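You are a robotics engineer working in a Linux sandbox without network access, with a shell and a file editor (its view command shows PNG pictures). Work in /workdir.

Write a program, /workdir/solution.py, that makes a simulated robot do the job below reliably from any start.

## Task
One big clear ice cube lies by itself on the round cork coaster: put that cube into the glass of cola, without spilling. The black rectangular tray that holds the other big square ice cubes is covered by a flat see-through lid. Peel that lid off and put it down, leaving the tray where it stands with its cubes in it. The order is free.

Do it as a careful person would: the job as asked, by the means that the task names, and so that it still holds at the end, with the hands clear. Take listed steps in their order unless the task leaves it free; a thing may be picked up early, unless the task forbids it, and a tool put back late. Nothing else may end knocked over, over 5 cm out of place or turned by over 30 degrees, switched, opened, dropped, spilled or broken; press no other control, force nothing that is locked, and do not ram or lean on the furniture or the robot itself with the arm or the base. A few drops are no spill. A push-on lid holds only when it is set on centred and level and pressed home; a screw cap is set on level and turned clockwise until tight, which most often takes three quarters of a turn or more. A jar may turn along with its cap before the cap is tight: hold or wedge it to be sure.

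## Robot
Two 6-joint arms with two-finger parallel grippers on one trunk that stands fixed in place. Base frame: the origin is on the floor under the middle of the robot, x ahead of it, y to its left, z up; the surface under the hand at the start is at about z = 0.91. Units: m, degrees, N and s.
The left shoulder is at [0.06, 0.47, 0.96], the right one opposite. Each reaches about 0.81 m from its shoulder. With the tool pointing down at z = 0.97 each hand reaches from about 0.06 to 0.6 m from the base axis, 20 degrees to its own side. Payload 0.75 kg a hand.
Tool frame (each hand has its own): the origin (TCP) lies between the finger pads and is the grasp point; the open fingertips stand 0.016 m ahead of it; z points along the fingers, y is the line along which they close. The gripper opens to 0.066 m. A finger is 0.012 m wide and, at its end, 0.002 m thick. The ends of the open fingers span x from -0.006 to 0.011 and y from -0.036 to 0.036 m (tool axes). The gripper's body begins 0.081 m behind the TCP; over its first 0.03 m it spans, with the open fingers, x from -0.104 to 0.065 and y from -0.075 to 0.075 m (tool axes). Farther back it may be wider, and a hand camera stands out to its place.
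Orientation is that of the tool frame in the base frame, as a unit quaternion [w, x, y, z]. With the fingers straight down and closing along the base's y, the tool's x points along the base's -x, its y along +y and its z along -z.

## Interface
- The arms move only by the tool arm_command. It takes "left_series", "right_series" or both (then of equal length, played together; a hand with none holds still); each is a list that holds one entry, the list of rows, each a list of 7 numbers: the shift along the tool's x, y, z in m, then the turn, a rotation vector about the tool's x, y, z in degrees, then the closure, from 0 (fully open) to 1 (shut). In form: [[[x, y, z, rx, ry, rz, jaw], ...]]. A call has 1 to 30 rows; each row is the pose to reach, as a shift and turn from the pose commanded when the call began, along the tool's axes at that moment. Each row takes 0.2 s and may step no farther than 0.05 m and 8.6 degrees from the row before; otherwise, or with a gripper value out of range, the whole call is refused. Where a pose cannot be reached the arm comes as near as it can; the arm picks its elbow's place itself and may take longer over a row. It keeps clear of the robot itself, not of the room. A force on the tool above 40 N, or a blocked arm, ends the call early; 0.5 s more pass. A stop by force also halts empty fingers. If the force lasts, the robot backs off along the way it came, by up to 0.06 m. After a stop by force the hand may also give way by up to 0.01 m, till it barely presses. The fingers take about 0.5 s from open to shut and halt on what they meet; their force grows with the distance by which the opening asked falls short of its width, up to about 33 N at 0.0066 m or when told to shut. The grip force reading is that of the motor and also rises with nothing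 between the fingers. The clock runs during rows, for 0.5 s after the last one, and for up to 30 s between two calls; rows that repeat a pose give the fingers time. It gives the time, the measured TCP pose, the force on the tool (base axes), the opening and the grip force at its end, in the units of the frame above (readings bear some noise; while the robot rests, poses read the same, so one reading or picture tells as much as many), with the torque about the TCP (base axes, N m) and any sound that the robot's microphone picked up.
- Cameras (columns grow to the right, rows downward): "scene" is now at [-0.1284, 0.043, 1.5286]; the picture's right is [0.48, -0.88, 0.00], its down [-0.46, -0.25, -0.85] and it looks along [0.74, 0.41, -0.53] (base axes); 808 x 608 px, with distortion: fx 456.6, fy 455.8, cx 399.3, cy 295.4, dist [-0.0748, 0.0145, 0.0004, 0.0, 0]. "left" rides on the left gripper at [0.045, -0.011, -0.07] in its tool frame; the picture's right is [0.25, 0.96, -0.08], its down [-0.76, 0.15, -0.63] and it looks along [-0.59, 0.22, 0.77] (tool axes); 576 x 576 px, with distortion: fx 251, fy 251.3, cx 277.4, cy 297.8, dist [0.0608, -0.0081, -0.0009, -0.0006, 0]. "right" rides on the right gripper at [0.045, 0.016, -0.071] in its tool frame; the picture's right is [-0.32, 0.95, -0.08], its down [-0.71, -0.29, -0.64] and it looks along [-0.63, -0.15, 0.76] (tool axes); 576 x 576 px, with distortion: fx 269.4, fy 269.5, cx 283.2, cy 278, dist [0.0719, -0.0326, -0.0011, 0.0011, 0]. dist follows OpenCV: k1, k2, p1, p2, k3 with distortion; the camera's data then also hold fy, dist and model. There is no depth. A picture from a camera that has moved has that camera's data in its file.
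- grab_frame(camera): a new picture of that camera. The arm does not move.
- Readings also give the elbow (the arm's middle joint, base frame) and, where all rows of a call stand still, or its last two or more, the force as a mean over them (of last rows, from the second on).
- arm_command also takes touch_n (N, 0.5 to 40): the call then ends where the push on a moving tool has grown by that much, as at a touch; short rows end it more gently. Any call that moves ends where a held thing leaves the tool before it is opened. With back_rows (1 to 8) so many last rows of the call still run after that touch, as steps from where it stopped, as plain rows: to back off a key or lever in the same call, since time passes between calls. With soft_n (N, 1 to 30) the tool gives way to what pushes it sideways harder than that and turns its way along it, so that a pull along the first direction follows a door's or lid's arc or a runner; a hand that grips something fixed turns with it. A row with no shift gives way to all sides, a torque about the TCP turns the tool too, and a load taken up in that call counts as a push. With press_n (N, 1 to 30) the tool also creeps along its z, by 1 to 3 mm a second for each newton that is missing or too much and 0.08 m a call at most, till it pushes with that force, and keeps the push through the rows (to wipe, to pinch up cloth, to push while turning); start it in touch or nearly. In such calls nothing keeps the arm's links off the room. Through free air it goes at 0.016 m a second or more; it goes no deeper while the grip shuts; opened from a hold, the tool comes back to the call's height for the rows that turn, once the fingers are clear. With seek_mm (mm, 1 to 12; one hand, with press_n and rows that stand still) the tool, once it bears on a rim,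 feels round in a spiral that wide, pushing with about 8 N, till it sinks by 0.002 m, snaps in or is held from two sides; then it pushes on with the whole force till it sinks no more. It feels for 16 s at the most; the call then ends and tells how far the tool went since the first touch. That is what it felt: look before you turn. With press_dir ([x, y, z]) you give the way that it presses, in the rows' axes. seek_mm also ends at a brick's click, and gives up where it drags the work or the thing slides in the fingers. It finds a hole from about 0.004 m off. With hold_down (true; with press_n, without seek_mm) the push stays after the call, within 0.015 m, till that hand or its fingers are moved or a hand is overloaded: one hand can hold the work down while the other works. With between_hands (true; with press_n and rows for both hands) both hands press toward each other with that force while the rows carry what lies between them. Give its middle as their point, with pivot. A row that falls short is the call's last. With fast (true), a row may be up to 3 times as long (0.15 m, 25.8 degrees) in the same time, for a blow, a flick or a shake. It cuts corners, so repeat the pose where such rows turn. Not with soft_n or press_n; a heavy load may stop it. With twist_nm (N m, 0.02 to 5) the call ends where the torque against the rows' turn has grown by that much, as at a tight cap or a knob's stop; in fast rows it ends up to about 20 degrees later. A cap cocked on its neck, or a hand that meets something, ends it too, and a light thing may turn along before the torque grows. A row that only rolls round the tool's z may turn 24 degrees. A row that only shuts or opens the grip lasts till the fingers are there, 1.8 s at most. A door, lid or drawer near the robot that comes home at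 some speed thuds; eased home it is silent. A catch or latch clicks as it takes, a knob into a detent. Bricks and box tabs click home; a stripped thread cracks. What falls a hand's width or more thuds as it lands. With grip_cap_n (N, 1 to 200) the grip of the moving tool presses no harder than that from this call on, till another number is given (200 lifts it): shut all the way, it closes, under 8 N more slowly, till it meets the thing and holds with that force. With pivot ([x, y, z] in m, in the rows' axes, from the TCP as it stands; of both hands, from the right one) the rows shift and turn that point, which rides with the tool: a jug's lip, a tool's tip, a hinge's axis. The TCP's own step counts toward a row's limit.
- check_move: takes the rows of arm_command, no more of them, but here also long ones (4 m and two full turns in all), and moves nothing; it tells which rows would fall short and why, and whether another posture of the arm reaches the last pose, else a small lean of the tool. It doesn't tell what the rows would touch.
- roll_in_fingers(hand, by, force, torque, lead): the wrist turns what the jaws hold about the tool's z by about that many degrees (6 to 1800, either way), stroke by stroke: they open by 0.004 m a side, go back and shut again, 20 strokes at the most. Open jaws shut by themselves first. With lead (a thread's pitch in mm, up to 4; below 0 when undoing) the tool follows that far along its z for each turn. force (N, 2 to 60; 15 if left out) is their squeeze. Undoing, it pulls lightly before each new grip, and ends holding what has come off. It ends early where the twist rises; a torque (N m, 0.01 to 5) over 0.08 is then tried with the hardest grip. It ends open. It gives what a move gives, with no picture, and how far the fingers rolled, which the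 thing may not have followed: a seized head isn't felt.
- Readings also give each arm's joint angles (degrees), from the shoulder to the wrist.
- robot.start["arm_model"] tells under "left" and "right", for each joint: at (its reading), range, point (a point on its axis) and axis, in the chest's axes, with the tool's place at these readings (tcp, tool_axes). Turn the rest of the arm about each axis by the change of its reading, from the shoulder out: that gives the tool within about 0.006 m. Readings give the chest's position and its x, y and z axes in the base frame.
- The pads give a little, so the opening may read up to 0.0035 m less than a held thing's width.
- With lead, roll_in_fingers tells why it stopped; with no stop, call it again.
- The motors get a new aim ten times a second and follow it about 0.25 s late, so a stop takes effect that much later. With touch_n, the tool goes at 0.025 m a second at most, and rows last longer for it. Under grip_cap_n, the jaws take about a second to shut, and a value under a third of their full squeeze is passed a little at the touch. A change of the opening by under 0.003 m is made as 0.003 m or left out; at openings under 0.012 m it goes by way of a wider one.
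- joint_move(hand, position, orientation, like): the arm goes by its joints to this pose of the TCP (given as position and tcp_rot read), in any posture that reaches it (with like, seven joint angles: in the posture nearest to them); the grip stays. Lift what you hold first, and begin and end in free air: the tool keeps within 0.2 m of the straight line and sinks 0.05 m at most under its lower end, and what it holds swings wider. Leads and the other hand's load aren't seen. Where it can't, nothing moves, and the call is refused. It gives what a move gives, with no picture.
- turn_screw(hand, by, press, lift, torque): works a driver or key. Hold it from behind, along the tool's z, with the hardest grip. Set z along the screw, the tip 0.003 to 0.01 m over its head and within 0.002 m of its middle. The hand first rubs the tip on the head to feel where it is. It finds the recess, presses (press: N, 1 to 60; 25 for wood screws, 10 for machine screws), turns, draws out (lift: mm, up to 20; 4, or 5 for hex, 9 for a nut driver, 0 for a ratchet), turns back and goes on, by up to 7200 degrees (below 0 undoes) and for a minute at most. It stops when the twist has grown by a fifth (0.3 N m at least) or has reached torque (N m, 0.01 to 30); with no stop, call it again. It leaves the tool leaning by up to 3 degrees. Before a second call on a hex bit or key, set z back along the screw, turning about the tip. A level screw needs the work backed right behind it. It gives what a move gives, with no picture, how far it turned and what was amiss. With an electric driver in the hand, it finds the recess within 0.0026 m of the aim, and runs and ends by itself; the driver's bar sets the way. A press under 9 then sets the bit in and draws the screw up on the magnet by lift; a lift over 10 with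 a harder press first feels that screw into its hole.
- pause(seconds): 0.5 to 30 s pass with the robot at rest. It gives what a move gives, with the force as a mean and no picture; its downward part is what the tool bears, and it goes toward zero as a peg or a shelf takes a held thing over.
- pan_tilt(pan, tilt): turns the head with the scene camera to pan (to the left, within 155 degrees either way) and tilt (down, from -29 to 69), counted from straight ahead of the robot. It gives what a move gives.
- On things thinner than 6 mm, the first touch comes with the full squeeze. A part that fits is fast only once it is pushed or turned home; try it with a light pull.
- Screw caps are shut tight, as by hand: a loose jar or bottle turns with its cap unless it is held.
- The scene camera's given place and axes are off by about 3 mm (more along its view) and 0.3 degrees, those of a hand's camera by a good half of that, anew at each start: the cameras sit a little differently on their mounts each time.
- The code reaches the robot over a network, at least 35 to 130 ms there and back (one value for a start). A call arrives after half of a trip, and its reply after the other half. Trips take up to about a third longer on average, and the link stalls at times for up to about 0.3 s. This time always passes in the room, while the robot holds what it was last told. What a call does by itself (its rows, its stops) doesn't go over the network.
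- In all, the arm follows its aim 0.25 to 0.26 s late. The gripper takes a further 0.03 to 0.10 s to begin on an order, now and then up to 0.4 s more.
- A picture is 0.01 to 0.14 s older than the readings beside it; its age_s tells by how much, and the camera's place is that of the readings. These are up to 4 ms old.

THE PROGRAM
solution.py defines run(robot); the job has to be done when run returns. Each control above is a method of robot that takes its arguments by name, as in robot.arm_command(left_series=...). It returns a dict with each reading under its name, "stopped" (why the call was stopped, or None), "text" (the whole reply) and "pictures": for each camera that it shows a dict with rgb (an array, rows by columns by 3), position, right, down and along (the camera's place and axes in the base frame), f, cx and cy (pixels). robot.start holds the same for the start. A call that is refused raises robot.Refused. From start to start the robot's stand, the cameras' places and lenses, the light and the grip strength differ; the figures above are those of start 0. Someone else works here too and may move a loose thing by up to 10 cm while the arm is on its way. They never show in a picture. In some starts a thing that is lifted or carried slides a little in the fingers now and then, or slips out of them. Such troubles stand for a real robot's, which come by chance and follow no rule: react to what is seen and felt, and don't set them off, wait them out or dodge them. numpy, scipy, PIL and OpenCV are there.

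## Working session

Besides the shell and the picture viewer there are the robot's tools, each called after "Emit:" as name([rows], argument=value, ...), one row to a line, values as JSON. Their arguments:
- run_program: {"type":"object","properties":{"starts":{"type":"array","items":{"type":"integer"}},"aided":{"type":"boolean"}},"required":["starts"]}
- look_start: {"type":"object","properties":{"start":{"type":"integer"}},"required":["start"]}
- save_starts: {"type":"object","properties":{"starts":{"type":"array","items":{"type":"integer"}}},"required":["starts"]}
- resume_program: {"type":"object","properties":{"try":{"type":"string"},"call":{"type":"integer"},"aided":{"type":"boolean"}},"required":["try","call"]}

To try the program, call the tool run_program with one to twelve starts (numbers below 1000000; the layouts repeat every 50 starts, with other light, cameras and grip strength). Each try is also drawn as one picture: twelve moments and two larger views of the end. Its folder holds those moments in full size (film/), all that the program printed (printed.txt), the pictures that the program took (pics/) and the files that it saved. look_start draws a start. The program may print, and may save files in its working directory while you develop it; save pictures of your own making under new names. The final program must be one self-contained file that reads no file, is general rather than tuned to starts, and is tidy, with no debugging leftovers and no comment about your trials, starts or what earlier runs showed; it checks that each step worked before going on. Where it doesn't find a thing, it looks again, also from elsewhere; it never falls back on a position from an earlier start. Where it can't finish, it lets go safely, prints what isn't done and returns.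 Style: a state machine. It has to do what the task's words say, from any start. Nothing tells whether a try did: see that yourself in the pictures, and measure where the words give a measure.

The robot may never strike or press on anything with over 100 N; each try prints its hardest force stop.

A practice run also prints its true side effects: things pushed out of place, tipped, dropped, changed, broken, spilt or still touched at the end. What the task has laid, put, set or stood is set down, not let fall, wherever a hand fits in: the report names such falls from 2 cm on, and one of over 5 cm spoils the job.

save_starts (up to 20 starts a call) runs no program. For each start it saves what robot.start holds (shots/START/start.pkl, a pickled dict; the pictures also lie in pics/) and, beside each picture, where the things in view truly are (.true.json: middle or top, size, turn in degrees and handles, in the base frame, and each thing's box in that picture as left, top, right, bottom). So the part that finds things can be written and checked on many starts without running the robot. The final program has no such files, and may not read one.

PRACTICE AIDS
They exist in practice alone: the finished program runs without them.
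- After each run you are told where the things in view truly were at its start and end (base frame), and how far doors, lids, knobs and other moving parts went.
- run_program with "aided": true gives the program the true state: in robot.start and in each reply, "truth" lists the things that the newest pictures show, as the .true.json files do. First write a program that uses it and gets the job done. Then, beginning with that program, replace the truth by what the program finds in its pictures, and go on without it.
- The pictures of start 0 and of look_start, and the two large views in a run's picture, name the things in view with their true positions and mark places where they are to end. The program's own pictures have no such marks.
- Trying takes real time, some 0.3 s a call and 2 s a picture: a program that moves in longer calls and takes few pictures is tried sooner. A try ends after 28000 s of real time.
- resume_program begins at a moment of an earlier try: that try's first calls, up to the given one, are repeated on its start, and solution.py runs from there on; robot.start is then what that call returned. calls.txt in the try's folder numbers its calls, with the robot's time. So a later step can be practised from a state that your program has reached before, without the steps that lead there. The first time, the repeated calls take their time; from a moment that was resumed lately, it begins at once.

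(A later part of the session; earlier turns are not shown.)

```bash
cd /workdir && ls && wc -l src/*.py && cat src/00_head.py src/05_const.py src/10_geom.py src/20_arm.py
```

```text
dev
pics
runs
shots
solution.py
src
start0
summ.py
   10 src/00_head.py
   17 src/05_const.py
   78 src/10_geom.py
  184 src/20_arm.py
  158 src/30_view.py
  215 src/40_things.py
  120 src/50_bench.py
  279 src/60_job.py
 1061 total
"""Puts the ice cube from the coaster into the cola and peels the lid off the ice tray."""
import itertools
from enum import Enum, auto
from functools import cached_property

import cv2
import numpy as np
from scipy import ndimage
from scipy.spatial.transform import Rotation


COUNTER_GUESS = 0.91
MAX_GAP = 0.066
FINGERTIP = 0.016
CUBE = 0.0405
SAFE_HEIGHT = 0.115
CUBE_AHEAD = 0.024
DIP = 0.016
PICK_LEAN = 5

# One finger from its inner face outward, and the rest of the hand, in the tool's frame.
FINGER_HULL = np.array([(x * side, y, z) for side in (-1, 1) for x, y, z in [
    (0.008, -0.002, 0.018), (0.008, 0.005, 0.018), (0.028, -0.002, -0.055), (0.028, 0.028, -0.055)]])
HAND_POINTS = np.array([(x, y * side, z) for side in (-1, 0, 1) for x, y, z in [
    (0.0, 0.036, 0.012), (0.015, 0.05, -0.03), (-0.015, 0.05, -0.03), (0.03, 0.07, -0.07), (-0.03, 0.07, -0.07),
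    (0.035, 0.078, -0.1), (-0.035, 0.078, -0.1), (0.062, 0.035, -0.07), (0.066, 0.035, -0.1),
    (-0.104, 0.035, -0.085), (-0.1, 0.035, -0.13), (0.04, 0.04, -0.17), (-0.04, 0.04, -0.17)]])

# ---------------------------------------------------------------- geometry

UP = np.array([0.0, 0.0, 1.0])
SIDES = np.array([[1.0, 0, 0], [0, 1, 0], [-1, 0, 0], [0, -1, 0]])


def vec(*values):
    return np.array(values, float)


def unit(v):
    return v / (np.linalg.norm(v, axis=-1, keepdims=True) + 1e-12)


def turn(rotvec):
    """Rotation matrix of a rotation vector in radians."""
    return cv2.Rodrigues(np.array(rotvec, float).reshape(3, 1))[0]


def rotvec_of(matrix):
    return Rotation.from_matrix(matrix).as_rotvec()


def rot_z(degrees):
    return turn([0, 0, np.radians(degrees)])


def orthonormal(matrix):
    u, _, vt = np.linalg.svd(np.array(matrix, float))
    return u @ vt


def heading(v):
    return float(np.degrees(np.arctan2(v[1], v[0])))


def wrap(angle, period):
    return (angle + period / 2) % period - period / 2


def ramp(values, low, high):
    return np.clip((values - low) / (high - low), 0, 1)


def tool_axes(yaw, lean=0.0, roll=0.0):
    """Fingers down, then rolled about themselves, then swung out by lean toward the heading yaw."""
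    return rot_z(yaw) @ turn([0, -np.radians(lean), 0]) @ np.diag([-1.0, 1.0, -1.0]) @ rot_z(roll)


class Pose:
    """A rigid placement; a @ b places b, a pose or points, in the frame a."""

    def __init__(self, p=(0, 0, 0), R=None):
        self.p = np.array(p, float)
        self.R = np.eye(3) if R is None else R

    def __matmul__(self, other):
        if isinstance(other, Pose):
            return Pose(self.p + self.R @ other.p, self.R @ other.R)
        return np.asarray(other, float) @ self.R.T + self.p

    def inv(self):
        return Pose(-self.R.T @ self.p, self.R.T)

    def shifted(self, by):
        return Pose(self.p + by, self.R)

    def levelled(self, z):
        return Pose([*self.p[:2], z], rot_z(heading(self.R[:, 0])))

    def toward(self, other, share):
        return Pose(self.p + share * (other.p - self.p), turn(share * rotvec_of(other.R @ self.R.T)) @ self.R)

    def distance(self, other):
        """Metres and degrees between two poses."""
        return np.linalg.norm(other.p - self.p), np.degrees(np.linalg.norm(rotvec_of(other.R @ self.R.T)))


# ---------------------------------------------------------------- the arm

class Setback(Exception):
    """A step did not work."""


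class Chain:
    """Kinematics of one arm, from the robot's own model."""

    def __init__(self, start, hand):
        model = start["arm_model"][hand]
        chest = Pose(start["chest position"], np.array(start["chest axes"], float).T)
        self.joints = [i for i, (low, high) in enumerate(model["range"]) if high > low]
        self.rest = np.radians(model["at"])[self.joints]
        self.limits = np.radians(model["range"])[self.joints]
        self.points = chest @ np.array(model["point"])[self.joints]
        self.axes = unit(np.array(model["axis"])[self.joints] @ chest.R.T)
        self.tool = chest @ Pose(model["tcp"], orthonormal(np.array(model["tool_axes"]).T))
        self.shoulder = self.points[1]

    def frames(self, q):
        """The tool's pose and each joint's point and axis."""
        link, points, axes = Pose(), [], []
        for axis, point, angle in zip(self.axes, self.points, q - self.rest):
            points.append(link @ point)
            axes.append(link.R @ axis)
            R = turn(axis * angle)
            link = link @ Pose(point - R @ point, R)
        return link @ self.tool, np.array(points), np.array(axes)

    def pose(self, q):
        return self.frames(q)[0]

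    def solve(self, goal, q, margin=4.0):
        """Joint angles near q that reach the goal with some degrees to spare, or None."""
        q = np.array(q, float)
        for _ in range(40):
            tool, points, axes = self.frames(q)
            miss = np.r_[goal.p - tool.p, rotvec_of(goal.R @ tool.R.T)]
            if np.abs(miss).max() < 2e-5:
                room = np.minimum(q - self.limits[:, 0], self.limits[:, 1] - q)
                return q if np.degrees(room.min()) >= margin else None
            J = np.r_[np.cross(axes, tool.p - points).T, axes.T]
            step = np.linalg.solve(J.T @ J + 1e-6 * np.eye(6), J.T @ miss)
            q += step * min(1.0, 0.4 / np.abs(step).max())
        return None

    def posture(self, goal, elbow=28.0):
        """Joint angles that reach the goal with the wrist bent down and the elbow by that many degrees, or None."""
        wrist = goal @ (self.tool.inv() @ self.points[4])
        q = np.radians([heading(wrist - self.shoulder) * self.axes[0, 2], 30, 70, 0, 50, 0])
        twist = self.pose(q).R.T @ goal.R
        q[5] = np.arctan2(twist[1, 0] - twist[0, 1], twist[0, 0] + twist[1, 1]) * (self.axes[5] @ self.tool.R[:, 2])
        q = self.solve(goal, q)
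        fits = q is not None and np.degrees(q[2]) >= elbow and np.degrees(q[4]) >= 6 and abs(q[3]) < 2.2
        return q if fits else None


class Arm:
    """Moves one hand along straight lines, leading each joint by its sag and friction."""

    def __init__(self, robot, hand):
        self.robot, self.hand = robot, hand
        self.chain = Chain(robot.start, hand)
        self.reading = robot.start
        self.opening = min(self.gap, MAX_GAP)
        self.forget_commands()
        self.home = self.q

    @property
    def pose(self):
        w, x, y, z = self.reading[self.hand + "_tcp_rot"]
        return Pose(self.reading[self.hand + "_position"], Rotation.from_quat([x, y, z, w]).as_matrix())

    @property
    def gap(self):
        return self.reading[self.hand + "_finger_gap"]

    @property
    def angles(self):
        coarse = np.radians(self.reading[self.hand + "_joint angles"])[self.chain.joints]
        fine = self.chain.solve(self.pose, coarse, margin=-5)
        return fine if fine is not None and np.abs(fine - coarse).max() < 0.02 else coarse

    @property
    def aim(self):
        return self.chain.pose(self.q)

    def forget_commands(self):
        self.q = self.angles
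        self.commanded = self.pose
        self.slack = np.zeros(6)

    def lead(self, q, slack):
        """How far the command has to be ahead of the joints; slack is -1..1 within their friction."""
        points = self.chain.frames(q)[1]
        load = (points[2] - points[1]) @ unit((points[4] - points[1]) * [1, 1, 0])
        sag = vec(0, -0.82 - 3.3 * load, -0.45, 0, 0, 0)
        friction = vec(0.15, 0.8 + 2.2 * load, 0.42, 0.13, 0.22, 0.15)
        return np.radians(sag + friction * slack)

    def plan(self, goals, step=0.025, q=None):
        """Joint angles row by row through the goals, or None where the arm cannot follow."""
        q = self.q if q is None else q
        here, path = self.chain.pose(q), []
        for goal in goals:
            metres, degrees = here.distance(goal)
            count = int(max(1, np.ceil(metres / step), np.ceil(degrees / 5)))
            for i in range(1, count + 1):
                nxt = self.chain.solve(here.toward(goal, i / count), q)
                if nxt is None or np.abs(nxt - q).max() > 1.0:
                    return None
                parts = int(max(1, np.ceil(np.abs(nxt - q).max() / 0.14)))
                path += [q + (nxt - q) * k / parts for k in range(1, parts + 1)]
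                q = nxt
            here = goal
        return path

    def follow(self, path, opening=None, rest=2, **options):
        """Runs a path of joint angles; opening is one gap or one for each row."""
        gaps = np.broadcast_to(self.opening if opening is None else opening, len(path))
        path, gaps = list(path) + [path[-1]] * rest, list(gaps) + [gaps[-1]] * rest
        rows, last = [], self.commanded
        for i, q in enumerate(path):
            ahead = path[min(i + 1, len(path) - 1)] - self.q
            self.slack = np.clip(self.slack + np.degrees(ahead) / 0.2, -1, 1)
            self.q = q
            pose = self.chain.pose(q + self.lead(q, self.slack))
            metres, degrees = last.distance(pose)
            parts = int(max(1, np.ceil(metres / 0.048), np.ceil(degrees / 7.5)))
            rows += [(last.toward(pose, k / parts), gaps[i]) for k in range(1, parts + 1)]
            last = pose
        while rows:
            count = min(30, len(rows))
            while count > 1 and max(self.commanded.distance(pose)[1] for pose, _ in rows[:count]) > 80:
                count -= 1
            self.send(rows[:count], **options)
            rows = rows[count:]

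    def send(self, rows, **options):
        origin, series = self.commanded.inv(), []
        for pose, gap in rows:
            step = origin @ pose
            closure = np.clip(1 - gap / MAX_GAP, 0, 1)
            series.append([float(v) for v in (*step.p, *np.degrees(rotvec_of(step.R)), closure)])
        self.reading = self.robot.arm_command(**{self.hand + "_series": [series]}, **options)
        self.commanded, self.opening = rows[-1]
        metres, degrees = self.pose.distance(self.commanded)
        if self.reading["stopped"] or metres > 0.07 or degrees > 12:
            self.forget_commands()
            raise Setback(f"the {self.hand} arm was stopped: {self.reading['stopped'] or 'it fell short'}")

    def move(self, *goals, step=0.025, **options):
        path = self.plan(goals, step)
        if path is None:
            raise Setback(f"the {self.hand} arm cannot reach {goals[-1].p.round(3)}")
        self.follow(path, **options)

    def swing(self, *postures, step=0.08, **options):
        """Goes through the postures by the joints."""
        path = [self.q]
        for q in postures:
            path += list(np.linspace(path[-1], q, int(np.abs(q - path[-1]).max() / step) + 2)[1:])
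        self.follow(path[1:], **options)

    def take_hold(self):
        """Commands the arm to where it is, so that the commanded pose is known exactly."""
        commanded = self.chain.pose(self.q + self.lead(self.q, 0))
        x, y, z, w = (float(v) for v in Rotation.from_matrix(commanded.R).as_quat())
        self.reading = self.robot.joint_move(hand=self.hand, position=commanded.p.tolist(), orientation=[w, x, y, z],
                                             like=[float(v) for v in self.reading[self.hand + "_joint angles"]])
        self.forget_commands()
        if not self.reading["stopped"]:
            self.commanded = commanded

    def grip(self, opening, rows=4, **options):
        self.send([(self.commanded, opening)] * rows, **options)

    def wait(self, seconds):
        self.reading = self.robot.pause(seconds=seconds)

    def look(self):
        return View(self.robot.grab_frame(camera=self.hand)["pictures"][self.hand], self.pose, self.gap)
```

```bash
cd /workdir && cat src/30_view.py src/40_things.py
```

```text
# ---------------------------------------------------------------- pictures

def blur(image, sigma):
    return cv2.GaussianBlur(image, (0, 0), sigma)


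def gradient(image, sigma):
    """The gradient as complex numbers, x + iy."""
    smooth = blur(image, sigma)
    return (cv2.Scharr(smooth, cv2.CV_32F, 1, 0) + 1j * cv2.Scharr(smooth, cv2.CV_32F, 0, 1)) / 32


def rising_edges(image, noise):
    """Gradients measured against their surroundings."""
    g = gradient(image, 0.8)
    return g / np.sqrt(4 * blur(np.abs(g) ** 2, 5) + noise ** 2)


class View:
    """One picture with its camera; pixels are complex numbers, column + i * row."""

    def __init__(self, picture, hand=None, gap=0.0):
        self.rgb = np.asarray(picture["rgb"], np.float32)
        axes = np.array([picture[name] for name in ("right", "down", "along")]).T
        self.pose = Pose(picture["position"], orthonormal(axes))
        self.focal = picture["f"], picture.get("fy", picture["f"])
        self.centre = picture["cx"] + 1j * picture["cy"]
        self.dist = picture.get("dist", np.zeros(5))
        self.hand = hand
        self.free = np.ones(self.rgb.shape[:2], np.float32)
        if hand is not None:
            for side in (-1, 1):
                corners = hand @ ((FINGER_HULL + [0, gap / 2, 0]) * [1, side, 1])
                pixels = self.project(corners, distort=False)
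                cv2.fillConvexPoly(self.free, cv2.convexHull(np.int32(np.c_[pixels.real, pixels.imag])), 0)

    def project(self, points, distort=True):
        local = (np.asarray(points) - self.pose.p) @ self.pose.R
        depth = np.maximum(local[..., 2], 2e-3)
        x, y = local[..., 0] / depth, local[..., 1] / depth
        if distort:
            k1, k2, p1, p2, k3 = self.dist
            x, y = np.clip(x, -3, 3), np.clip(y, -3, 3)
            r2 = np.minimum(x * x + y * y, 2.5)
            radial = 1 + r2 * (k1 + r2 * (k2 + r2 * k3))
            x, y = (x * radial + 2 * p1 * x * y + p2 * (r2 + 2 * x * x),
                    y * radial + 2 * p2 * x * y + p1 * (r2 + 2 * y * y))
        return self.centre + x * self.focal[0] + 1j * y * self.focal[1]

    def sample(self, image, pixels):
        """The image at a table of pixels; zero outside the picture."""
        if np.iscomplexobj(image):
            return self.sample(image.real, pixels) + 1j * self.sample(image.imag, pixels)
        return cv2.remap(np.float32(image), np.float32(pixels.real), np.float32(pixels.imag), cv2.INTER_LINEAR)

    @cached_property
    def balanced(self):
        """Logarithms of the colours, without the cast and the exposure of the mostly grey room."""
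        logs = np.log(self.rgb + 12)
        light = logs.mean(axis=2)
        middling = (self.free > 0) & (light > np.log(55)) & (light < np.log(200))
        if middling.sum() < 1000:
            middling = self.free > 0
        return logs - np.median((logs - light[..., None])[middling], axis=0) - np.median(light[middling])

    @cached_property
    def light(self):
        return self.balanced.mean(axis=2)

    @cached_property
    def warmth(self):
        return self.balanced[..., 0] - self.balanced[..., 2]

    @cached_property
    def light_edges(self):
        return rising_edges(self.light, 0.03)

    @cached_property
    def cork_edges(self):
        return rising_edges(self.light + np.minimum(self.warmth, 0.3), 0.08)

    @cached_property
    def cola_edges(self):
        return rising_edges(np.minimum(self.warmth, 0.4) - self.light, 0.06)

    @cached_property
    def faint_edges(self):
        """Squared gradients, alike for steps and thin lines of either sign; bold edges are played down."""
        slope = gradient(self.light, 0.4)
        lines = sum(gradient(np.float32(part), 0.1) ** 2 for part in (slope.real, slope.imag))
        squared = slope ** 2 + 0.7 * lines + 3 * gradient(self.warmth, 0.7) ** 2
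        bold = blur(np.abs(gradient(self.light, 1.5)) ** 2, 1.5) / 0.1 ** 2
        return squared / (0.6 * np.abs(squared) + 0.6 * blur(np.abs(squared), 3) + 0.004 ** 2) / (1 + bold ** 2)


class Contour:
    """Points along an outline, each with a step along it and one to the side on which the edge rises."""

    def __init__(self, edges, points, along, rising, weight=1.0):
        self.edges, self.weight = edges, weight
        self.points, self.along, self.rising = np.broadcast_arrays(points, along, rising)

    def trace(self, view, pose, offsets):
        """Points, their normals in the picture, edge strength and visibility at offsets along these, weights."""
        points = pose @ self.points
        pixels = view.project(points)
        normals = 1j * (view.project(pose @ (self.points + 1e-4 * self.along)) - pixels)
        rising = view.project(pose @ (self.points + 1e-4 * self.rising)) - pixels
        normals *= np.where((rising * normals.conj()).real < 0, -1, 1) / (np.abs(normals) + 1e-12)
        table = pixels[:, None] + normals[:, None] * offsets
        order = 2 if self.edges == "faint_edges" else 1
        strength = (view.sample(getattr(view, self.edges), table) * normals.conj()[:, None] ** order).real
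        return points, normals, strength, view.sample(view.free, table), np.full(len(points), self.weight)


def fit(view, shape, guess, shift, swing):
    """The pose near the guess at which the shape's contours best follow the edges, and how well they do.

    shift (m) and swing (degrees) are the doubts about the guess along and about the base's axes.
    """
    random = np.random.default_rng(0)
    pivot = guess.p if view.hand is None else view.hand.p
    doubt = np.r_[np.broadcast_to(shift, 3), np.radians(np.broadcast_to(swing, 3))]

    def moved(change):
        R = turn(change[3:] * doubt[3:])
        return Pose(pivot - R @ pivot + change[:3] * doubt[:3], R) @ guess

    def traced(pose, offsets):
        parts = [contour.trace(view, pose, offsets) for contour in shape(pose.inv() @ view.pose.p)]
        return [np.concatenate(column) for column in zip(*parts)]

    change = np.zeros(6)
    for reach in (60, 14, 5):
        offsets = np.linspace(-reach, reach, 121)
        points, normals, strength, seen, weights = traced(moved(change), offsets)
        motions = [np.eye(3)[k] + 0 * points for k in range(3)] + [np.cross(a, points - pivot) for a in np.eye(3)]
        slopes = np.array([((view.project(points + 1e-4 * m) - view.project(points)) * normals.conj()).real
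                           for m in motions]) * doubt[:, None] / 1e-4
        used = seen[:, 60] > 0
        if used.sum() < 20:
            return guess, 0.0
        slopes, gains = slopes[:, used], (strength * seen * weights[:, None])[used] / weights[used].sum()
        metric = slopes @ slopes.T / used.sum()
        mean, spread = change, np.linalg.inv(np.eye(6) + metric / (reach / 3) ** 2)
        for _ in range(12):
            width = 0.22 * np.sqrt(np.trace(metric @ spread)) * 60 / reach
            table = ndimage.gaussian_filter1d(ndimage.maximum_filter1d(gains, 1 + 2 * int(width)), width + 0.3)
            trials = random.multivariate_normal(mean, spread, 1500)
            columns = np.clip(np.rint((trials - change) @ slopes * 60 / reach + 60).astype(int), 0, 120)
            scores = table[np.arange(len(table)), columns].sum(axis=1) - 0.003 * (trials ** 2).sum(axis=1)
            best = trials[np.argsort(scores)[-100:]]
            mean, spread = best.mean(axis=0), 0.8 * np.cov(best.T) + 0.2 * spread
        change = mean
    _, _, strength, seen, weights = traced(moved(change), np.zeros(1))
    return moved(change), float(weights @ (strength * seen)[:, 0] / max(weights @ seen[:, 0], 0.7 * weights.sum()))


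class Plan:
    """A patch of a level plane, seen through a view as if from above."""

    def __init__(self, view, middle, reach, step=0.003):
        self.view, self.step = view, step
        ticks = np.arange(-reach, reach + 1e-6, step)
        grid = np.stack(np.meshgrid(ticks, ticks, [0.0], indexing="ij"), axis=-1)[:, :, 0]
        self.points = middle @ grid
        self.inside = np.linalg.norm(grid, axis=-1) <= reach
        self.pixels = view.project(self.points)
        self.seen = view.sample(view.free, self.pixels)

    def of(self, image):
        return self.view.sample(image, self.pixels) * self.seen

    def ring_mean(self, values, inner, outer):
        ticks = np.arange(-int(outer / self.step), int(outer / self.step) + 1) * self.step
        radii = np.hypot(*np.meshgrid(ticks, ticks))
        kernel = np.float32((radii >= inner) & (radii <= outer))
        kernel /= kernel.sum()
        return cv2.filter2D(values, -1, kernel) / np.maximum(cv2.filter2D(self.seen, -1, kernel), 0.7)

    def peaks(self, values, least, count):
        """The highest separate peaks, as (height, place)."""
        tops = (values == ndimage.maximum_filter(values, int(0.05 / self.step))) & (values > least) & self.inside
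        return sorted(zip(values[tops], self.points[tops]), key=lambda peak: -peak[0])[:count]

    def spots(self, evidence, radius):
        """Places where a disc stands out from its surroundings."""
        values = self.of(blur(evidence, 1))
        contrast = self.ring_mean(values, 0, radius) - self.ring_mean(values, 1.2 * radius, 1.7 * radius)
        return [place for _, place in self.peaks(contrast, 0.12, 3)]


# ---------------------------------------------------------------- the things

def segment(edges, start, end, rising, weight):
    count = int(np.linalg.norm(end - start) / 0.004) + 2
    return Contour(edges, np.linspace(start, end, count), unit(end - start), rising, weight)


def side(edges, centre, normal, half, rising, weight):
    """One side of a level rectangle, without its corners."""
    along = np.cross(UP, normal)
    middle, length = centre + normal * half, np.abs(along * half).max() - 0.006
    return segment(edges, middle - length * along, middle + length * along, rising, weight)


def circle(edges, radius, z=0.0, weight=1.0, angles=np.arange(0, 360, 3)):
    out = np.c_[np.cos(np.radians(angles)), np.sin(np.radians(angles)), 0 * angles]
    return Contour(edges, radius * out + z * UP, np.cross(UP, out), -out, weight)


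class Thing:
    """Something that stands on the counter. Its frame lies in the middle of its top; pose is None while unknown."""
    name, height, radius, least_score, twist, pose = "", 0.0, 0.0, 0.5, 0.01, None

    def match(self, view, guesses, doubt=0.008):
        """The best of the fits that begin at the guesses, or None if it is poor."""
        tilt = 0.2 if view.hand is None else 3.0
        fits = [fit(view, self.shape, guess, doubt, (tilt, tilt, self.twist)) for guess in guesses]
        pose, self.score = max(fits, key=lambda found: found[1], default=(None, 0.0))
        return pose if self.score >= self.least_score else None

    def outside(self, local):
        return np.hypot(local[..., 0], local[..., 1]) - self.radius

    def clearance(self, points):
        if self.pose is None:
            return np.inf
        local = self.pose.inv() @ points
        return np.maximum(self.outside(local), local[..., 2]).min()


class Coaster(Thing):
    name, height, radius, least_score = "coaster", 0.006, 0.048, 0.65

    def shape(self, eye):
        return [circle("cork_edges", self.radius)]

    def guesses(self, view, near, reach):
        cork = ramp(blur(view.warmth, 1.5), 0.1, 0.3) * ramp(blur(view.light, 1.5), -0.3, 0.1)
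        return [Pose(place) for place in Plan(view, Pose(near + self.height * UP), reach).spots(cork, self.radius)]


class Glass(Thing):
    name, height, radius, least_score = "glass of cola", 0.092, 0.043, 0.45
    level = -0.040

    def shape(self, eye):
        half = np.arange(-90, 90, 3) + heading(eye)
        cola = circle("cola_edges", 0.036, self.level, 1.5, half + 180)
        if np.linalg.norm(eye) > 0.25:
            return [cola, circle("cola_edges", 0.033, -0.073, 1.5, half), circle("faint_edges", self.radius - 0.002)]
        return [cola, circle("faint_edges", self.radius), circle("faint_edges", self.radius - 0.004, weight=0.5)]

    def guesses(self, view, near, reach):
        cola = ramp(blur(view.warmth, 1.5), 0.03, 0.25) * ramp(-view.light, 0.1, 0.6)
        plan = Plan(view, Pose(near + self.height / 2 * UP), reach)
        return [Pose(place + self.height / 2 * UP) for place in plan.spots(cola, 0.036)]

    def ice_shown(self, view, pose):
        """How much paler the middle of the cola is than its border, seen from above."""
        def paleness(radii):
            points = np.array([circle("", radius, self.level + 0.015).points for radius in radii])
            return view.sample(view.light - view.warmth, view.project(pose @ points))

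        return np.percentile(paleness((0.004, 0.008, 0.012)), 35) - np.percentile(paleness((0.027, 0.03)), 20)


class Tray(Thing):
    """Its x axis runs along its length, away from the robot."""
    name, height, least_score, twist = "ice tray", 0.051, 0.4, 3.0
    half = vec(0.0845, 0.058, 0)
    cells = [vec(0.052 * i, 0.051 * j, 0) for i in (-1, 0, 1) for j in (-0.5, 0.5)]

    def outside(self, local):
        return (np.abs(local) - self.half)[..., :2].max(axis=-1)

    def grid(self, eye):
        """The borders of the cells."""
        contours = []
        for normal, cell in itertools.product(SIDES, self.cells):
            half, z = (0.0259, 0.0) if (eye - cell) @ normal > 0.0259 else (0.0228, -0.0046)
            weight = 0.1 + ramp(unit(eye - cell)[2], 0.2, 0.6)
            contours.append(side("light_edges", cell + z * UP, normal, half, -normal, weight))
        return contours

    def shape(self, eye):
        contours, foot = self.grid(eye), self.half - vec(0.0066, 0.0064, 0)
        for normal in SIDES:
            if eye @ normal > abs(normal @ self.half) + 0.2 * eye[2]:
                contours.append(side("light_edges", -self.height * UP, normal, foot, normal, 2))
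                contours.append(side("light_edges", -0.0045 * UP, normal, self.half, UP, 2))
            else:
                contours.append(side("faint_edges", 0.0005 * UP, normal, self.half, normal, 0.7))
        for signs in (vec(1, 1, 0), vec(1, -1, 0), vec(-1, 1, 0), vec(-1, -1, 0)):
            if np.count_nonzero(signs * eye > foot) == 1:
                corner = signs * (foot - 0.004)
                out = unit(np.cross(UP, eye - corner))
                out *= np.sign(out @ signs)
                low, high = corner + 0.004 * out - 0.049 * UP, corner + 0.0046 * out - 0.016 * UP
                contours.append(segment("light_edges", low, high, out, 3))
        return contours

    def guesses(self, view, near, reach):
        """Looks for a grid of light cells between dark walls; one cell may be empty."""
        peaks, light = [], blur(view.light, 0.6)

        def at(values, x, y, _=0):
            return np.roll(values, (-round(x / plan.step), -round(y / plan.step)), axis=(0, 1))

        for yaw in range(-90, 90, 6):
            plan = Plan(view, Pose(near + (self.height - 0.003) * UP, rot_z(yaw)), reach + 0.09)
            top = plan.of(light)
            across = cv2.erode(cv2.blur(top, (11, 1)), np.ones((3, 1)))
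            along = cv2.erode(cv2.blur(top, (1, 11)), np.ones((1, 3)))
            walls = np.max([[at(across, d, 0), at(along, 0, d)] for d in (-0.026, 0.026)], axis=(0, 1))
            cell = np.tanh(3 * (cv2.blur(top, (9, 9)) - walls)) * (cv2.blur(plan.seen, (19, 19)) > 0.99)
            cells = np.array([at(cell, *offset) for offset in self.cells])
            grid = (cells.sum(axis=0) - cells.min(axis=0)) / (len(cells) - 1)
            peaks += [(height, Pose(place + 0.003 * UP, rot_z(yaw))) for height, place in plan.peaks(grid, 0.25, 2)]
        return [pose for _, pose in sorted(peaks, key=lambda peak: -peak[0])[:3]]


def cube_outline(eye, rounding=0.006):
    """The straight pieces of the cube's outline about its middle, as pairs of points."""
    core, pieces = CUBE / 2 - rounding - 0.0003, []
    for k, first, second in itertools.product(range(3), (-1, 1), (-1, 1)):
        along, a, b = np.eye(3)[k], first * np.eye(3)[k - 1], second * np.eye(3)[k - 2]
        if (eye @ a > CUBE / 2) != (eye @ b > CUBE / 2):
            out = unit(np.cross(along, eye - core * (a + b)))
            middle = core * (a + b) + rounding * out * np.sign(out @ (a + b))
            pieces.append((middle - core * along, middle + core * along))
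    return pieces


class CubeVotes:
    """Adds up, over several pictures, how well the cube's outline shows at each place and turn on a surface.

    On cork the outline is only a faint line; before anything dark the cube is the lighter.
    """
    yaws = np.arange(0, 90, 5)

    def __init__(self, reach, on_cork, step=0.0015):
        ticks = np.arange(-reach, reach + 1e-6, step)
        places = np.stack(np.meshgrid(ticks, ticks, [CUBE / 2]), axis=-1).reshape(-1, 3)
        self.places, self.step = places[np.hypot(places[:, 0], places[:, 1]) <= reach], step
        self.total, self.count, self.on_cork = np.zeros((len(self.yaws), len(self.places))), 0, on_cork

    def add(self, view, surface):
        pixels = 0.25 * self.step * view.focal[0] / np.linalg.norm(surface.p - view.pose.p)
        edges, order = (view.faint_edges * view.free, 2) if self.on_cork else (view.light_edges * view.free, 1)
        edges = blur(edges.real, pixels) + 1j * blur(edges.imag, pixels)
        eye, middles = surface.inv() @ view.pose.p - CUBE / 2 * UP, view.project(surface @ self.places)
        for row, R in zip(self.total, map(rot_z, self.yaws)):
            doubts, weights = [], []
            for piece in cube_outline(eye @ R):
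                start, end = (view.project(surface @ (self.places + R @ point)) for point in piece)
                inward = 1j * (end - start) * np.sign(((middles - start) * (end - start).conj()).imag)
                line = view.sample(edges, np.linspace(start, end, 20, axis=1)).mean(axis=1)
                doubts.append(np.exp(-4 * (line * np.exp(-1j * order * np.angle(inward))).real))
                weights.append(np.sqrt(np.abs(end - start)) + 1e-6)
            row -= np.log(np.average(doubts, axis=0, weights=weights)) / 4
        self.count += 1

    def best(self):
        """The cube's likeliest pose on the surface, its score, and its lead over any other pose."""
        scores = self.total / self.count
        k, i = np.unravel_index(scores.argmax(), scores.shape)
        others = ((np.linalg.norm(self.places - self.places[i], axis=1) > 0.008)
                  | (np.abs(wrap(self.yaws - self.yaws[k], 90)) > 12)[:, None])
        return Pose(self.places[i], rot_z(self.yaws[k])), scores[k, i], scores[k, i] - scores[others].max()
```

```bash
cd /workdir && cat src/50_bench.py src/60_job.py
```

```text
# ---------------------------------------------------------------- the workplace

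class Bench:
    """What is known of the counter, and the ways to look and move over it."""

    def __init__(self, robot):
        self.robot = robot
        self.arm, self.watcher = Arm(robot, "left"), Arm(robot, "right")
        self.things = self.tray, self.glass, self.coaster = Tray(), Glass(), Coaster()
        self.counter = COUNTER_GUESS
        self.overview = None

    def foot(self, point):
        return vec(*point[:2], self.counter)

    def bearing(self, point):
        return heading(point - self.arm.chain.shoulder)

    def clearance(self, points, ignore=None):
        return min(thing.clearance(points) for thing in self.things if thing is not ignore)

    def park(self, bearing=0.0, lean=0.0):
        """Folds the arm up over the counter, out of the head camera's way."""
        place = self.arm.chain.shoulder + rot_z(bearing) @ vec(0.22 + 0.003 * lean, 0, 0.2)
        self.travel(Pose(place, tool_axes(bearing, lean)))

    def head_view(self):
        return View(self.robot.grab_frame(camera="scene")["pictures"]["scene"])

    def outlooks(self):
        """One view of the counter after another."""
        self.park()
        self.overview = self.head_view()
        yield self.overview
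        yield self.arm.look()
        pan, tilt = self.robot.start["head pan, tilt"]
        for turned in (pan - 20, pan + 20):
            self.robot.pan_tilt(pan=turned, tilt=42)
            view = self.head_view()
            self.robot.pan_tilt(pan=pan, tilt=tilt)
            yield view
        for bearing in [self.bearing(thing.pose.p) for thing in self.things if thing.pose] + [-20, -45]:
            self.park(bearing, 20)
            yield self.arm.look()
            yield self.head_view()

    def survey(self, *needed):
        """Finds the things anew, looking on from elsewhere until the needed ones have been seen."""
        unseen = list(self.things)
        for view in self.outlooks():
            unseen = [thing for thing in unseen if not self.spot(thing, view)]
            if not set(unseen) & set(needed):
                return
        raise Setback("nowhere to be seen: " + ", ".join(thing.name for thing in unseen))

    def spot(self, thing, view):
        """Looks for a thing all over a distant view."""
        ahead = self.foot(self.arm.chain.shoulder + vec(0.4, -0.15, 0))
        pose = thing.match(view, thing.guesses(view, ahead, 0.6), 0.025)
        if pose is None or thing.score < thing.least_score + 0.07:
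            return False
        if thing is self.tray and view.hand is None and abs(pose.p[2] - thing.height - COUNTER_GUESS) < 0.025:
            self.counter = pose.p[2] - thing.height
        scale = (self.counter + thing.height - view.pose.p[2]) / (pose.p[2] - view.pose.p[2])
        if abs(scale - 1) > 0.15:
            return False
        if thing is self.coaster and view.hand is None:
            thing.radius *= scale
        thing.pose = Pose(view.pose.p + scale * (pose.p - view.pose.p), pose.R).levelled(self.counter + thing.height)
        return True

    def sight(self, thing, guess=None):
        """A close view and the thing's pose in it. That pose shares the errors of the hand's readings."""
        view = self.arm.look()
        pose = guess and thing.match(view, [guess])
        if not pose:
            pose = thing.match(view, [thing.pose] + thing.guesses(view, self.foot(thing.pose.p), 0.14))
        if not pose:
            raise Setback(f"the {thing.name} is not where it was")
        if np.linalg.norm(pose.p - thing.pose.p) > 0.035:
            thing.pose = pose.levelled(thing.pose.p[2])
        return view, pose

    def easiest(self, options, route, ignore=None):
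        """Of (cost, choice) pairs the best choice whose route the hand can follow, clear of the things."""
        least, best = np.inf, None
        for cost, choice in sorted(options, key=lambda option: option[0]):
            if cost >= least:
                break
            poses = route(choice)
            room = self.clearance(np.concatenate([pose @ HAND_POINTS for pose in poses]), ignore)
            if room < 0.005:
                continue
            postures = list(itertools.takewhile(lambda q: q is not None, map(self.arm.chain.posture, poses)))
            if len(postures) == len(poses):
                cost += max(0, 50 - np.degrees(min(q[2] for q in postures))) + 1000 * max(0, 0.025 - room)
                if cost < least:
                    least, best = cost, choice
        if best is None:
            raise Setback("the hand has no way to get there")
        return best

    def travel(self, goal, hanging=0.03, arm=None, **options):
        """Goes to the goal by the joints, with the shoulder raised so that the hand passes over everything."""
        arm = arm or self.arm
        end = arm.chain.posture(goal)
        if end is None:
            raise Setback(f"the {arm.hand} arm cannot reach {goal.p.round(3)}")

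        def raised(q):
            while q[1] > arm.chain.limits[1, 0]:
                pose = arm.chain.pose(q)
                if min((pose @ HAND_POINTS)[:, 2].min(), pose.p[2] - hanging) > self.counter + SAFE_HEIGHT:
                    break
                q = q - vec(0, 0.01, 0, 0, 0, 0)
            return q

        arm.swing(*map(raised, np.linspace(arm.q, end, 5)), end, **options)


# ---------------------------------------------------------------- the job

# Ways of the lower fingertip: mm along the tray and above its top, and the hand's lean in degrees.
LID_SIGHTS = [(-140, 100, 55), (-120, 45, 55), (-112, -5, 55)]
LID_PEEL = [(-58, 30, 55), (-47, 38, 52), (-35, 42, 50), (-35, 50, 50), (-35, 55, 50), (-35, 59, 50), (-18, 61, 50),
            (0, 63, 50), (0, 70, 50), (0, 75, 50), (0, 80, 50), (0, 85, 50), (0, 90, 50), (2, 96, 50), (5, 102, 52),
            (9, 108, 55), (15, 114, 58), (24, 120, 62), (34, 127, 66), (42, 136, 70), (45, 148, 70), (45, 165, 70)]
# The same about the place on the counter where the lid is to lie.
LID_LAY = [(10, 170, 52), (10, 135, 50), (0, 110, 48), (-25, 85, 45), (-50, 55, 43), (-65, 30, 40), (-72, 18, 38)]
LID_LEAVE = [(-75, 14, 25), (-82, 16, 20), (-100, 50, 20)]


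def lip_pose(frame, x, z, lean, gap=0.0):
    """The hand with one finger over the other and the lower one's tip at x, z (mm) of the frame."""
    R = tool_axes(0, lean, 90)
    return frame @ Pose(vec(x, 0, z) / 1000 - R @ [0, -gap / 2, FINGERTIP], R)


def pointing(point, R, back):
    """The hand with these axes, that far back from a point."""
    return Pose(point - back * R[:, 2], R)


class State(Enum):
    BEGIN = auto()
    CHOOSE = auto()
    FIND_CUBE = auto()
    TAKE_CUBE = auto()
    FIND_GLASS = auto()
    RELEASE_CUBE = auto()
    CHECK_GLASS = auto()
    FIND_TRAY = auto()
    CATCH_LID = auto()
    PEEL_LID = auto()
    LAY_LID = auto()
    CHECK_TRAY = auto()
    BACK_OFF = auto()
    RETIRE = auto()
    END = auto()


class Job:
    """The state machine. Each state is the method of its name, which returns the next state or raises Setback."""

    def __init__(self, robot):
        self.robot, self.bench = robot, Bench(robot)
        self.arm = self.bench.arm
        self.cube_done = self.lid_done = False
        self.cube_tries = self.lid_tries = 3
        self.votes = self.surface = self.frame = self.axes = None

    def run(self):
        state = State.BEGIN
        while state is not State.END:
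            try:
                state = getattr(self, state.name.lower())()
            except (Setback, self.robot.Refused) as trouble:
                print(f"{state.name}: {trouble}")
                state = {State.BACK_OFF: State.CHOOSE, State.RETIRE: State.END}.get(state, State.BACK_OFF)
        if not self.cube_done:
            print("Not done: the ice cube is not in the cola.")
        if not self.lid_done:
            print("Not done: the lid is not peeled off and put down.")

    def begin(self):
        self.arm.take_hold()
        self.bench.watcher.take_hold()
        return State.CHOOSE

    def choose(self):
        if not self.cube_done and self.cube_tries > 0:
            self.cube_tries -= 1
            self.bench.survey(self.bench.coaster, self.bench.glass)
            return State.FIND_GLASS if self.holds_cube() else State.FIND_CUBE
        if not self.lid_done and self.lid_tries > 0:
            self.lid_tries -= 1
            self.bench.survey(self.bench.tray)
            return State.FIND_TRAY
        return State.RETIRE

    # ------------------------------------------------------------ the cube

    def holds_cube(self):
        return self.arm.opening == 0 and abs(self.arm.gap - CUBE) < 0.006

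    def see_cube(self):
        view, coaster = self.bench.sight(self.bench.coaster, self.surface)
        if self.surface is None or np.linalg.norm(coaster.p - self.surface.p) > 0.025:
            self.votes = CubeVotes(0.036, True)
        self.surface = coaster
        self.votes.add(view, coaster)
        cube, score, lead = self.votes.best()
        return coaster @ cube, score, lead

    def find_cube(self):
        bench, self.surface = self.bench, None
        for swing, back in ((0, 0.1), (0, 0.06), (25, 0.06), (-25, 0.06)):
            middle = (self.surface or bench.coaster.pose).p + CUBE / 2 * UP
            options = [(lean, tool_axes(bench.bearing(middle) + swing, lean)) for lean in range(5, 61, 5)]
            R = bench.easiest(options, lambda axes: [pointing(middle, axes, back)], bench.coaster)
            go = self.arm.move if self.surface else bench.travel
            go(pointing(middle, R, back), opening=MAX_GAP)
            _, score, lead = self.see_cube()
            if self.votes.count > 1 and score > 0.2 and lead > 0.08:
                return State.TAKE_CUBE
        raise Setback("no cube is to be seen on the coaster")

    def take_cube(self):
        arm, bench = self.arm, self.bench
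        cube = self.surface @ self.votes.best()[0]
        tilt = self.surface.R @ rot_z(-heading(self.surface.R[:, 0]))
        bearing = bench.bearing(cube.p)
        nearest = wrap(heading(cube.R[:, 0]) - bearing, 90)
        options = [(abs(lean - PICK_LEAN) + 1.5 * skew + 0.1 * abs(face),
                    tilt @ tool_axes(bearing + face - np.sign(face) * skew, lean))
                   for face in (nearest - 90, nearest, nearest + 90)
                   for skew in range(0, 17, 4) for lean in range(0, 56, 5)]
        R = bench.easiest(options, lambda axes: [pointing(cube.p, axes, back) for back in (0.07, CUBE_AHEAD)], bench.coaster)
        arm.move(pointing(cube.p, R, 0.07), pointing(cube.p, R, 0.06))
        cube, _, _ = self.see_cube()
        arm.move(pointing(cube.p, R, 0.045), pointing(cube.p, R, CUBE_AHEAD), step=0.008)
        arm.grip(0, rows=7, grip_cap_n=10)
        if not self.holds_cube():
            raise Setback("the fingers did not close on the cube's faces")
        arm.move(pointing(cube.p + 0.015 * UP, R, 0.035), step=0.008)
        return State.FIND_GLASS

    def over_glass(self, rim, height, back=0.0):
        return pointing(rim.p + height * UP, self.axes, FINGERTIP + back)

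    def find_glass(self):
        arm, bench, glass = self.arm, self.bench, self.bench.glass
        rim = None
        for _ in range(4):
            aim = rim or glass.pose
            options = [(lean, tool_axes(bench.bearing(aim.p), lean)) for lean in range(0, 51, 5)]
            self.axes = bench.easiest(options, lambda axes: [pointing(aim.p + 0.04 * UP, axes, 0.05),
                                                             pointing(aim.p, axes, FINGERTIP)], glass)
            if rim is None:
                bench.travel(self.over_glass(aim, 0.04, 0.03), hanging=0.045)
            else:
                arm.move(self.over_glass(aim, 0.036), step=0.012)
            if not self.holds_cube():
                raise Setback("the cube has slipped out of the fingers")
            _, seen = bench.sight(glass, rim)
            if rim and np.linalg.norm(seen.p - rim.p) < 0.008:
                self.frame = seen
                return State.RELEASE_CUBE
            rim = seen
        raise Setback("the views of the glass do not agree")

    def release_cube(self):
        arm, rim = self.arm, self.frame
        depth = DIP - 0.04 * (1 + self.axes[2, 2])
        arm.move(self.over_glass(rim, 0.03), self.over_glass(rim, -depth), step=0.005)
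        arm.grip(0.046, rows=8)
        arm.move(self.over_glass(rim, 0.015), step=0.005)
        arm.move(self.over_glass(rim, 0.02, 0.03), step=0.012)
        return State.CHECK_GLASS

    def check_glass(self):
        glass = self.bench.glass
        self.arm.grip(MAX_GAP)
        self.ice = glass.ice_shown(self.arm.look(), self.frame)
        self.cube_done = True
        return State.CHOOSE

    # ------------------------------------------------------------ the lid

    def holds_lid(self):
        return self.arm.opening == 0 and 0.0008 < self.arm.gap < 0.0036

    def find_tray(self):
        bench, watcher = self.bench, self.bench.watcher
        tray = bench.tray.pose
        for place in np.linspace(tray @ vec(-0.03, -0.23, 0.15), watcher.chain.shoulder + vec(0.25, 0, 0.2), 25):
            post = Pose(place, tool_axes(heading(tray.p - place), 38))
            if watcher.chain.posture(post, elbow=45) is not None:
                bench.travel(post, arm=watcher)
                break
        bench.travel(lip_pose(tray, *LID_SIGHTS[0], MAX_GAP), opening=MAX_GAP, grip_cap_n=200)
        _, self.frame = bench.sight(bench.tray)
        return State.CATCH_LID

    def catch_lid(self):
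        """The lower finger slides up the tray's end wall and past its flange, taking the lid's lip along."""
        arm, bench = self.arm, self.bench
        for wall in (-79, -77, -80, -75):
            for sight in LID_SIGHTS[1:]:
                arm.move(lip_pose(self.frame, *sight, MAX_GAP), opening=MAX_GAP)
                _, seen = bench.sight(bench.tray, self.frame)
                if np.linalg.norm(seen.p - self.frame.p) > 0.02:
                    raise Setback("the tray has been moved")
                self.frame = seen

            def tip(x, z):
                return lip_pose(self.frame, x, z, 55, 0.03)

            arm.move(tip(-100, -15), opening=0.03, step=0.008)
            arm.move(tip(wall, -15), step=0.003)
            arm.move(tip(wall, 15), step=0.001, rest=5)
            arm.move(tip(-67, 10), step=0.003)
            arm.move(lip_pose(self.frame, -66, 16, 55), opening=0, rest=4)
            if self.holds_lid():
                return State.PEEL_LID
            arm.move(tip(-67, 10), opening=0.03, rest=3)
            arm.move(tip(-72, 4), tip(-105, 4), step=0.004)
        raise Setback("the lid's lip does not come between the fingers")

    def peel_lid(self):
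        """Pulls the lid up and over in small steps, and waits for it to give wherever the tray begins to rise."""
        arm, tray, watcher = self.arm, self.bench.tray, self.bench.watcher
        view = watcher.look()
        resting = tray.match(view, [tray.pose], 0.012)
        resting = latest = resting and tray.match(view, [resting], 0.004)
        for waypoint in LID_PEEL:
            arm.move(lip_pose(self.frame, *waypoint), step=0.002)
            for _ in range(15):
                if not self.holds_lid():
                    raise Setback("the lid has slipped out of the fingers")
                if resting is None:
                    arm.wait(15)
                    break
                latest, _ = fit(watcher.look(), tray.shape, latest, 0.004, 1.5)
                self.rise = ((resting.inv() @ latest) @ [[-0.08, 0, 0], [0.08, 0, 0]])[:, 2].max()
                if self.rise < 0.007:
                    break
                arm.wait(6)
        return State.LAY_LID

    def lid_place(self):
        """A frame on bare counter, on the arm's side of the tray, in which the lid can be laid."""
        bench = self.bench
        sheet = np.array([(x, y, 0) for x in np.linspace(-0.1, 0.13, 12) for y in np.linspace(-0.065, 0.065, 7)])
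        options = []
        for x, y, swing in itertools.product(np.arange(-0.06, 0.13, 0.02), np.arange(0.14, 0.43, 0.02), (-25, 0, 25)):
            middle = bench.foot(bench.tray.pose @ vec(x, y, 0))
            place = Pose(middle, rot_z(bench.bearing(middle) + swing))
            room = bench.clearance(place @ sheet)
            if room > 0.02:
                options.append((100 * np.hypot(x, y) + 0.2 * abs(swing) + 500 * max(0, 0.05 - room), place))
        return bench.easiest(options, lambda frame: [lip_pose(frame, *point) for point in LID_LAY + LID_LEAVE])

    def lay_lid(self):
        arm = self.arm
        place = self.frame = self.lid_place()
        self.bench.travel(lip_pose(place, *LID_LAY[0]), hanging=0.15, step=0.05)
        arm.move(*(lip_pose(place, *point) for point in LID_LAY[1:]), step=0.006)
        arm.move(lip_pose(place, *LID_LAY[-1], 0.024), opening=0.024, step=0.004, rest=3)
        arm.move(*(lip_pose(place, *point, 0.024) for point in LID_LEAVE), step=0.004)
        arm.look()
        return State.CHECK_TRAY

    def check_tray(self):
        self.bench.travel(lip_pose(self.bench.tray.pose, *LID_SIGHTS[0], MAX_GAP))
        self.arm.look()
        self.lid_done = True
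        return State.CHOOSE

    # ------------------------------------------------------------ leaving

    def back_off(self):
        arm = self.arm
        if not self.holds_cube():
            arm.grip(min(arm.gap + 0.012, MAX_GAP))
        arm.move(arm.aim @ Pose([0, 0, -0.04]), step=0.008)
        return State.CHOOSE

    def retire(self):
        self.bench.park()
        self.bench.watcher.swing(self.bench.watcher.home)
        self.bench.head_view()
        return State.END


def run(robot):
    Job(robot).run()
```

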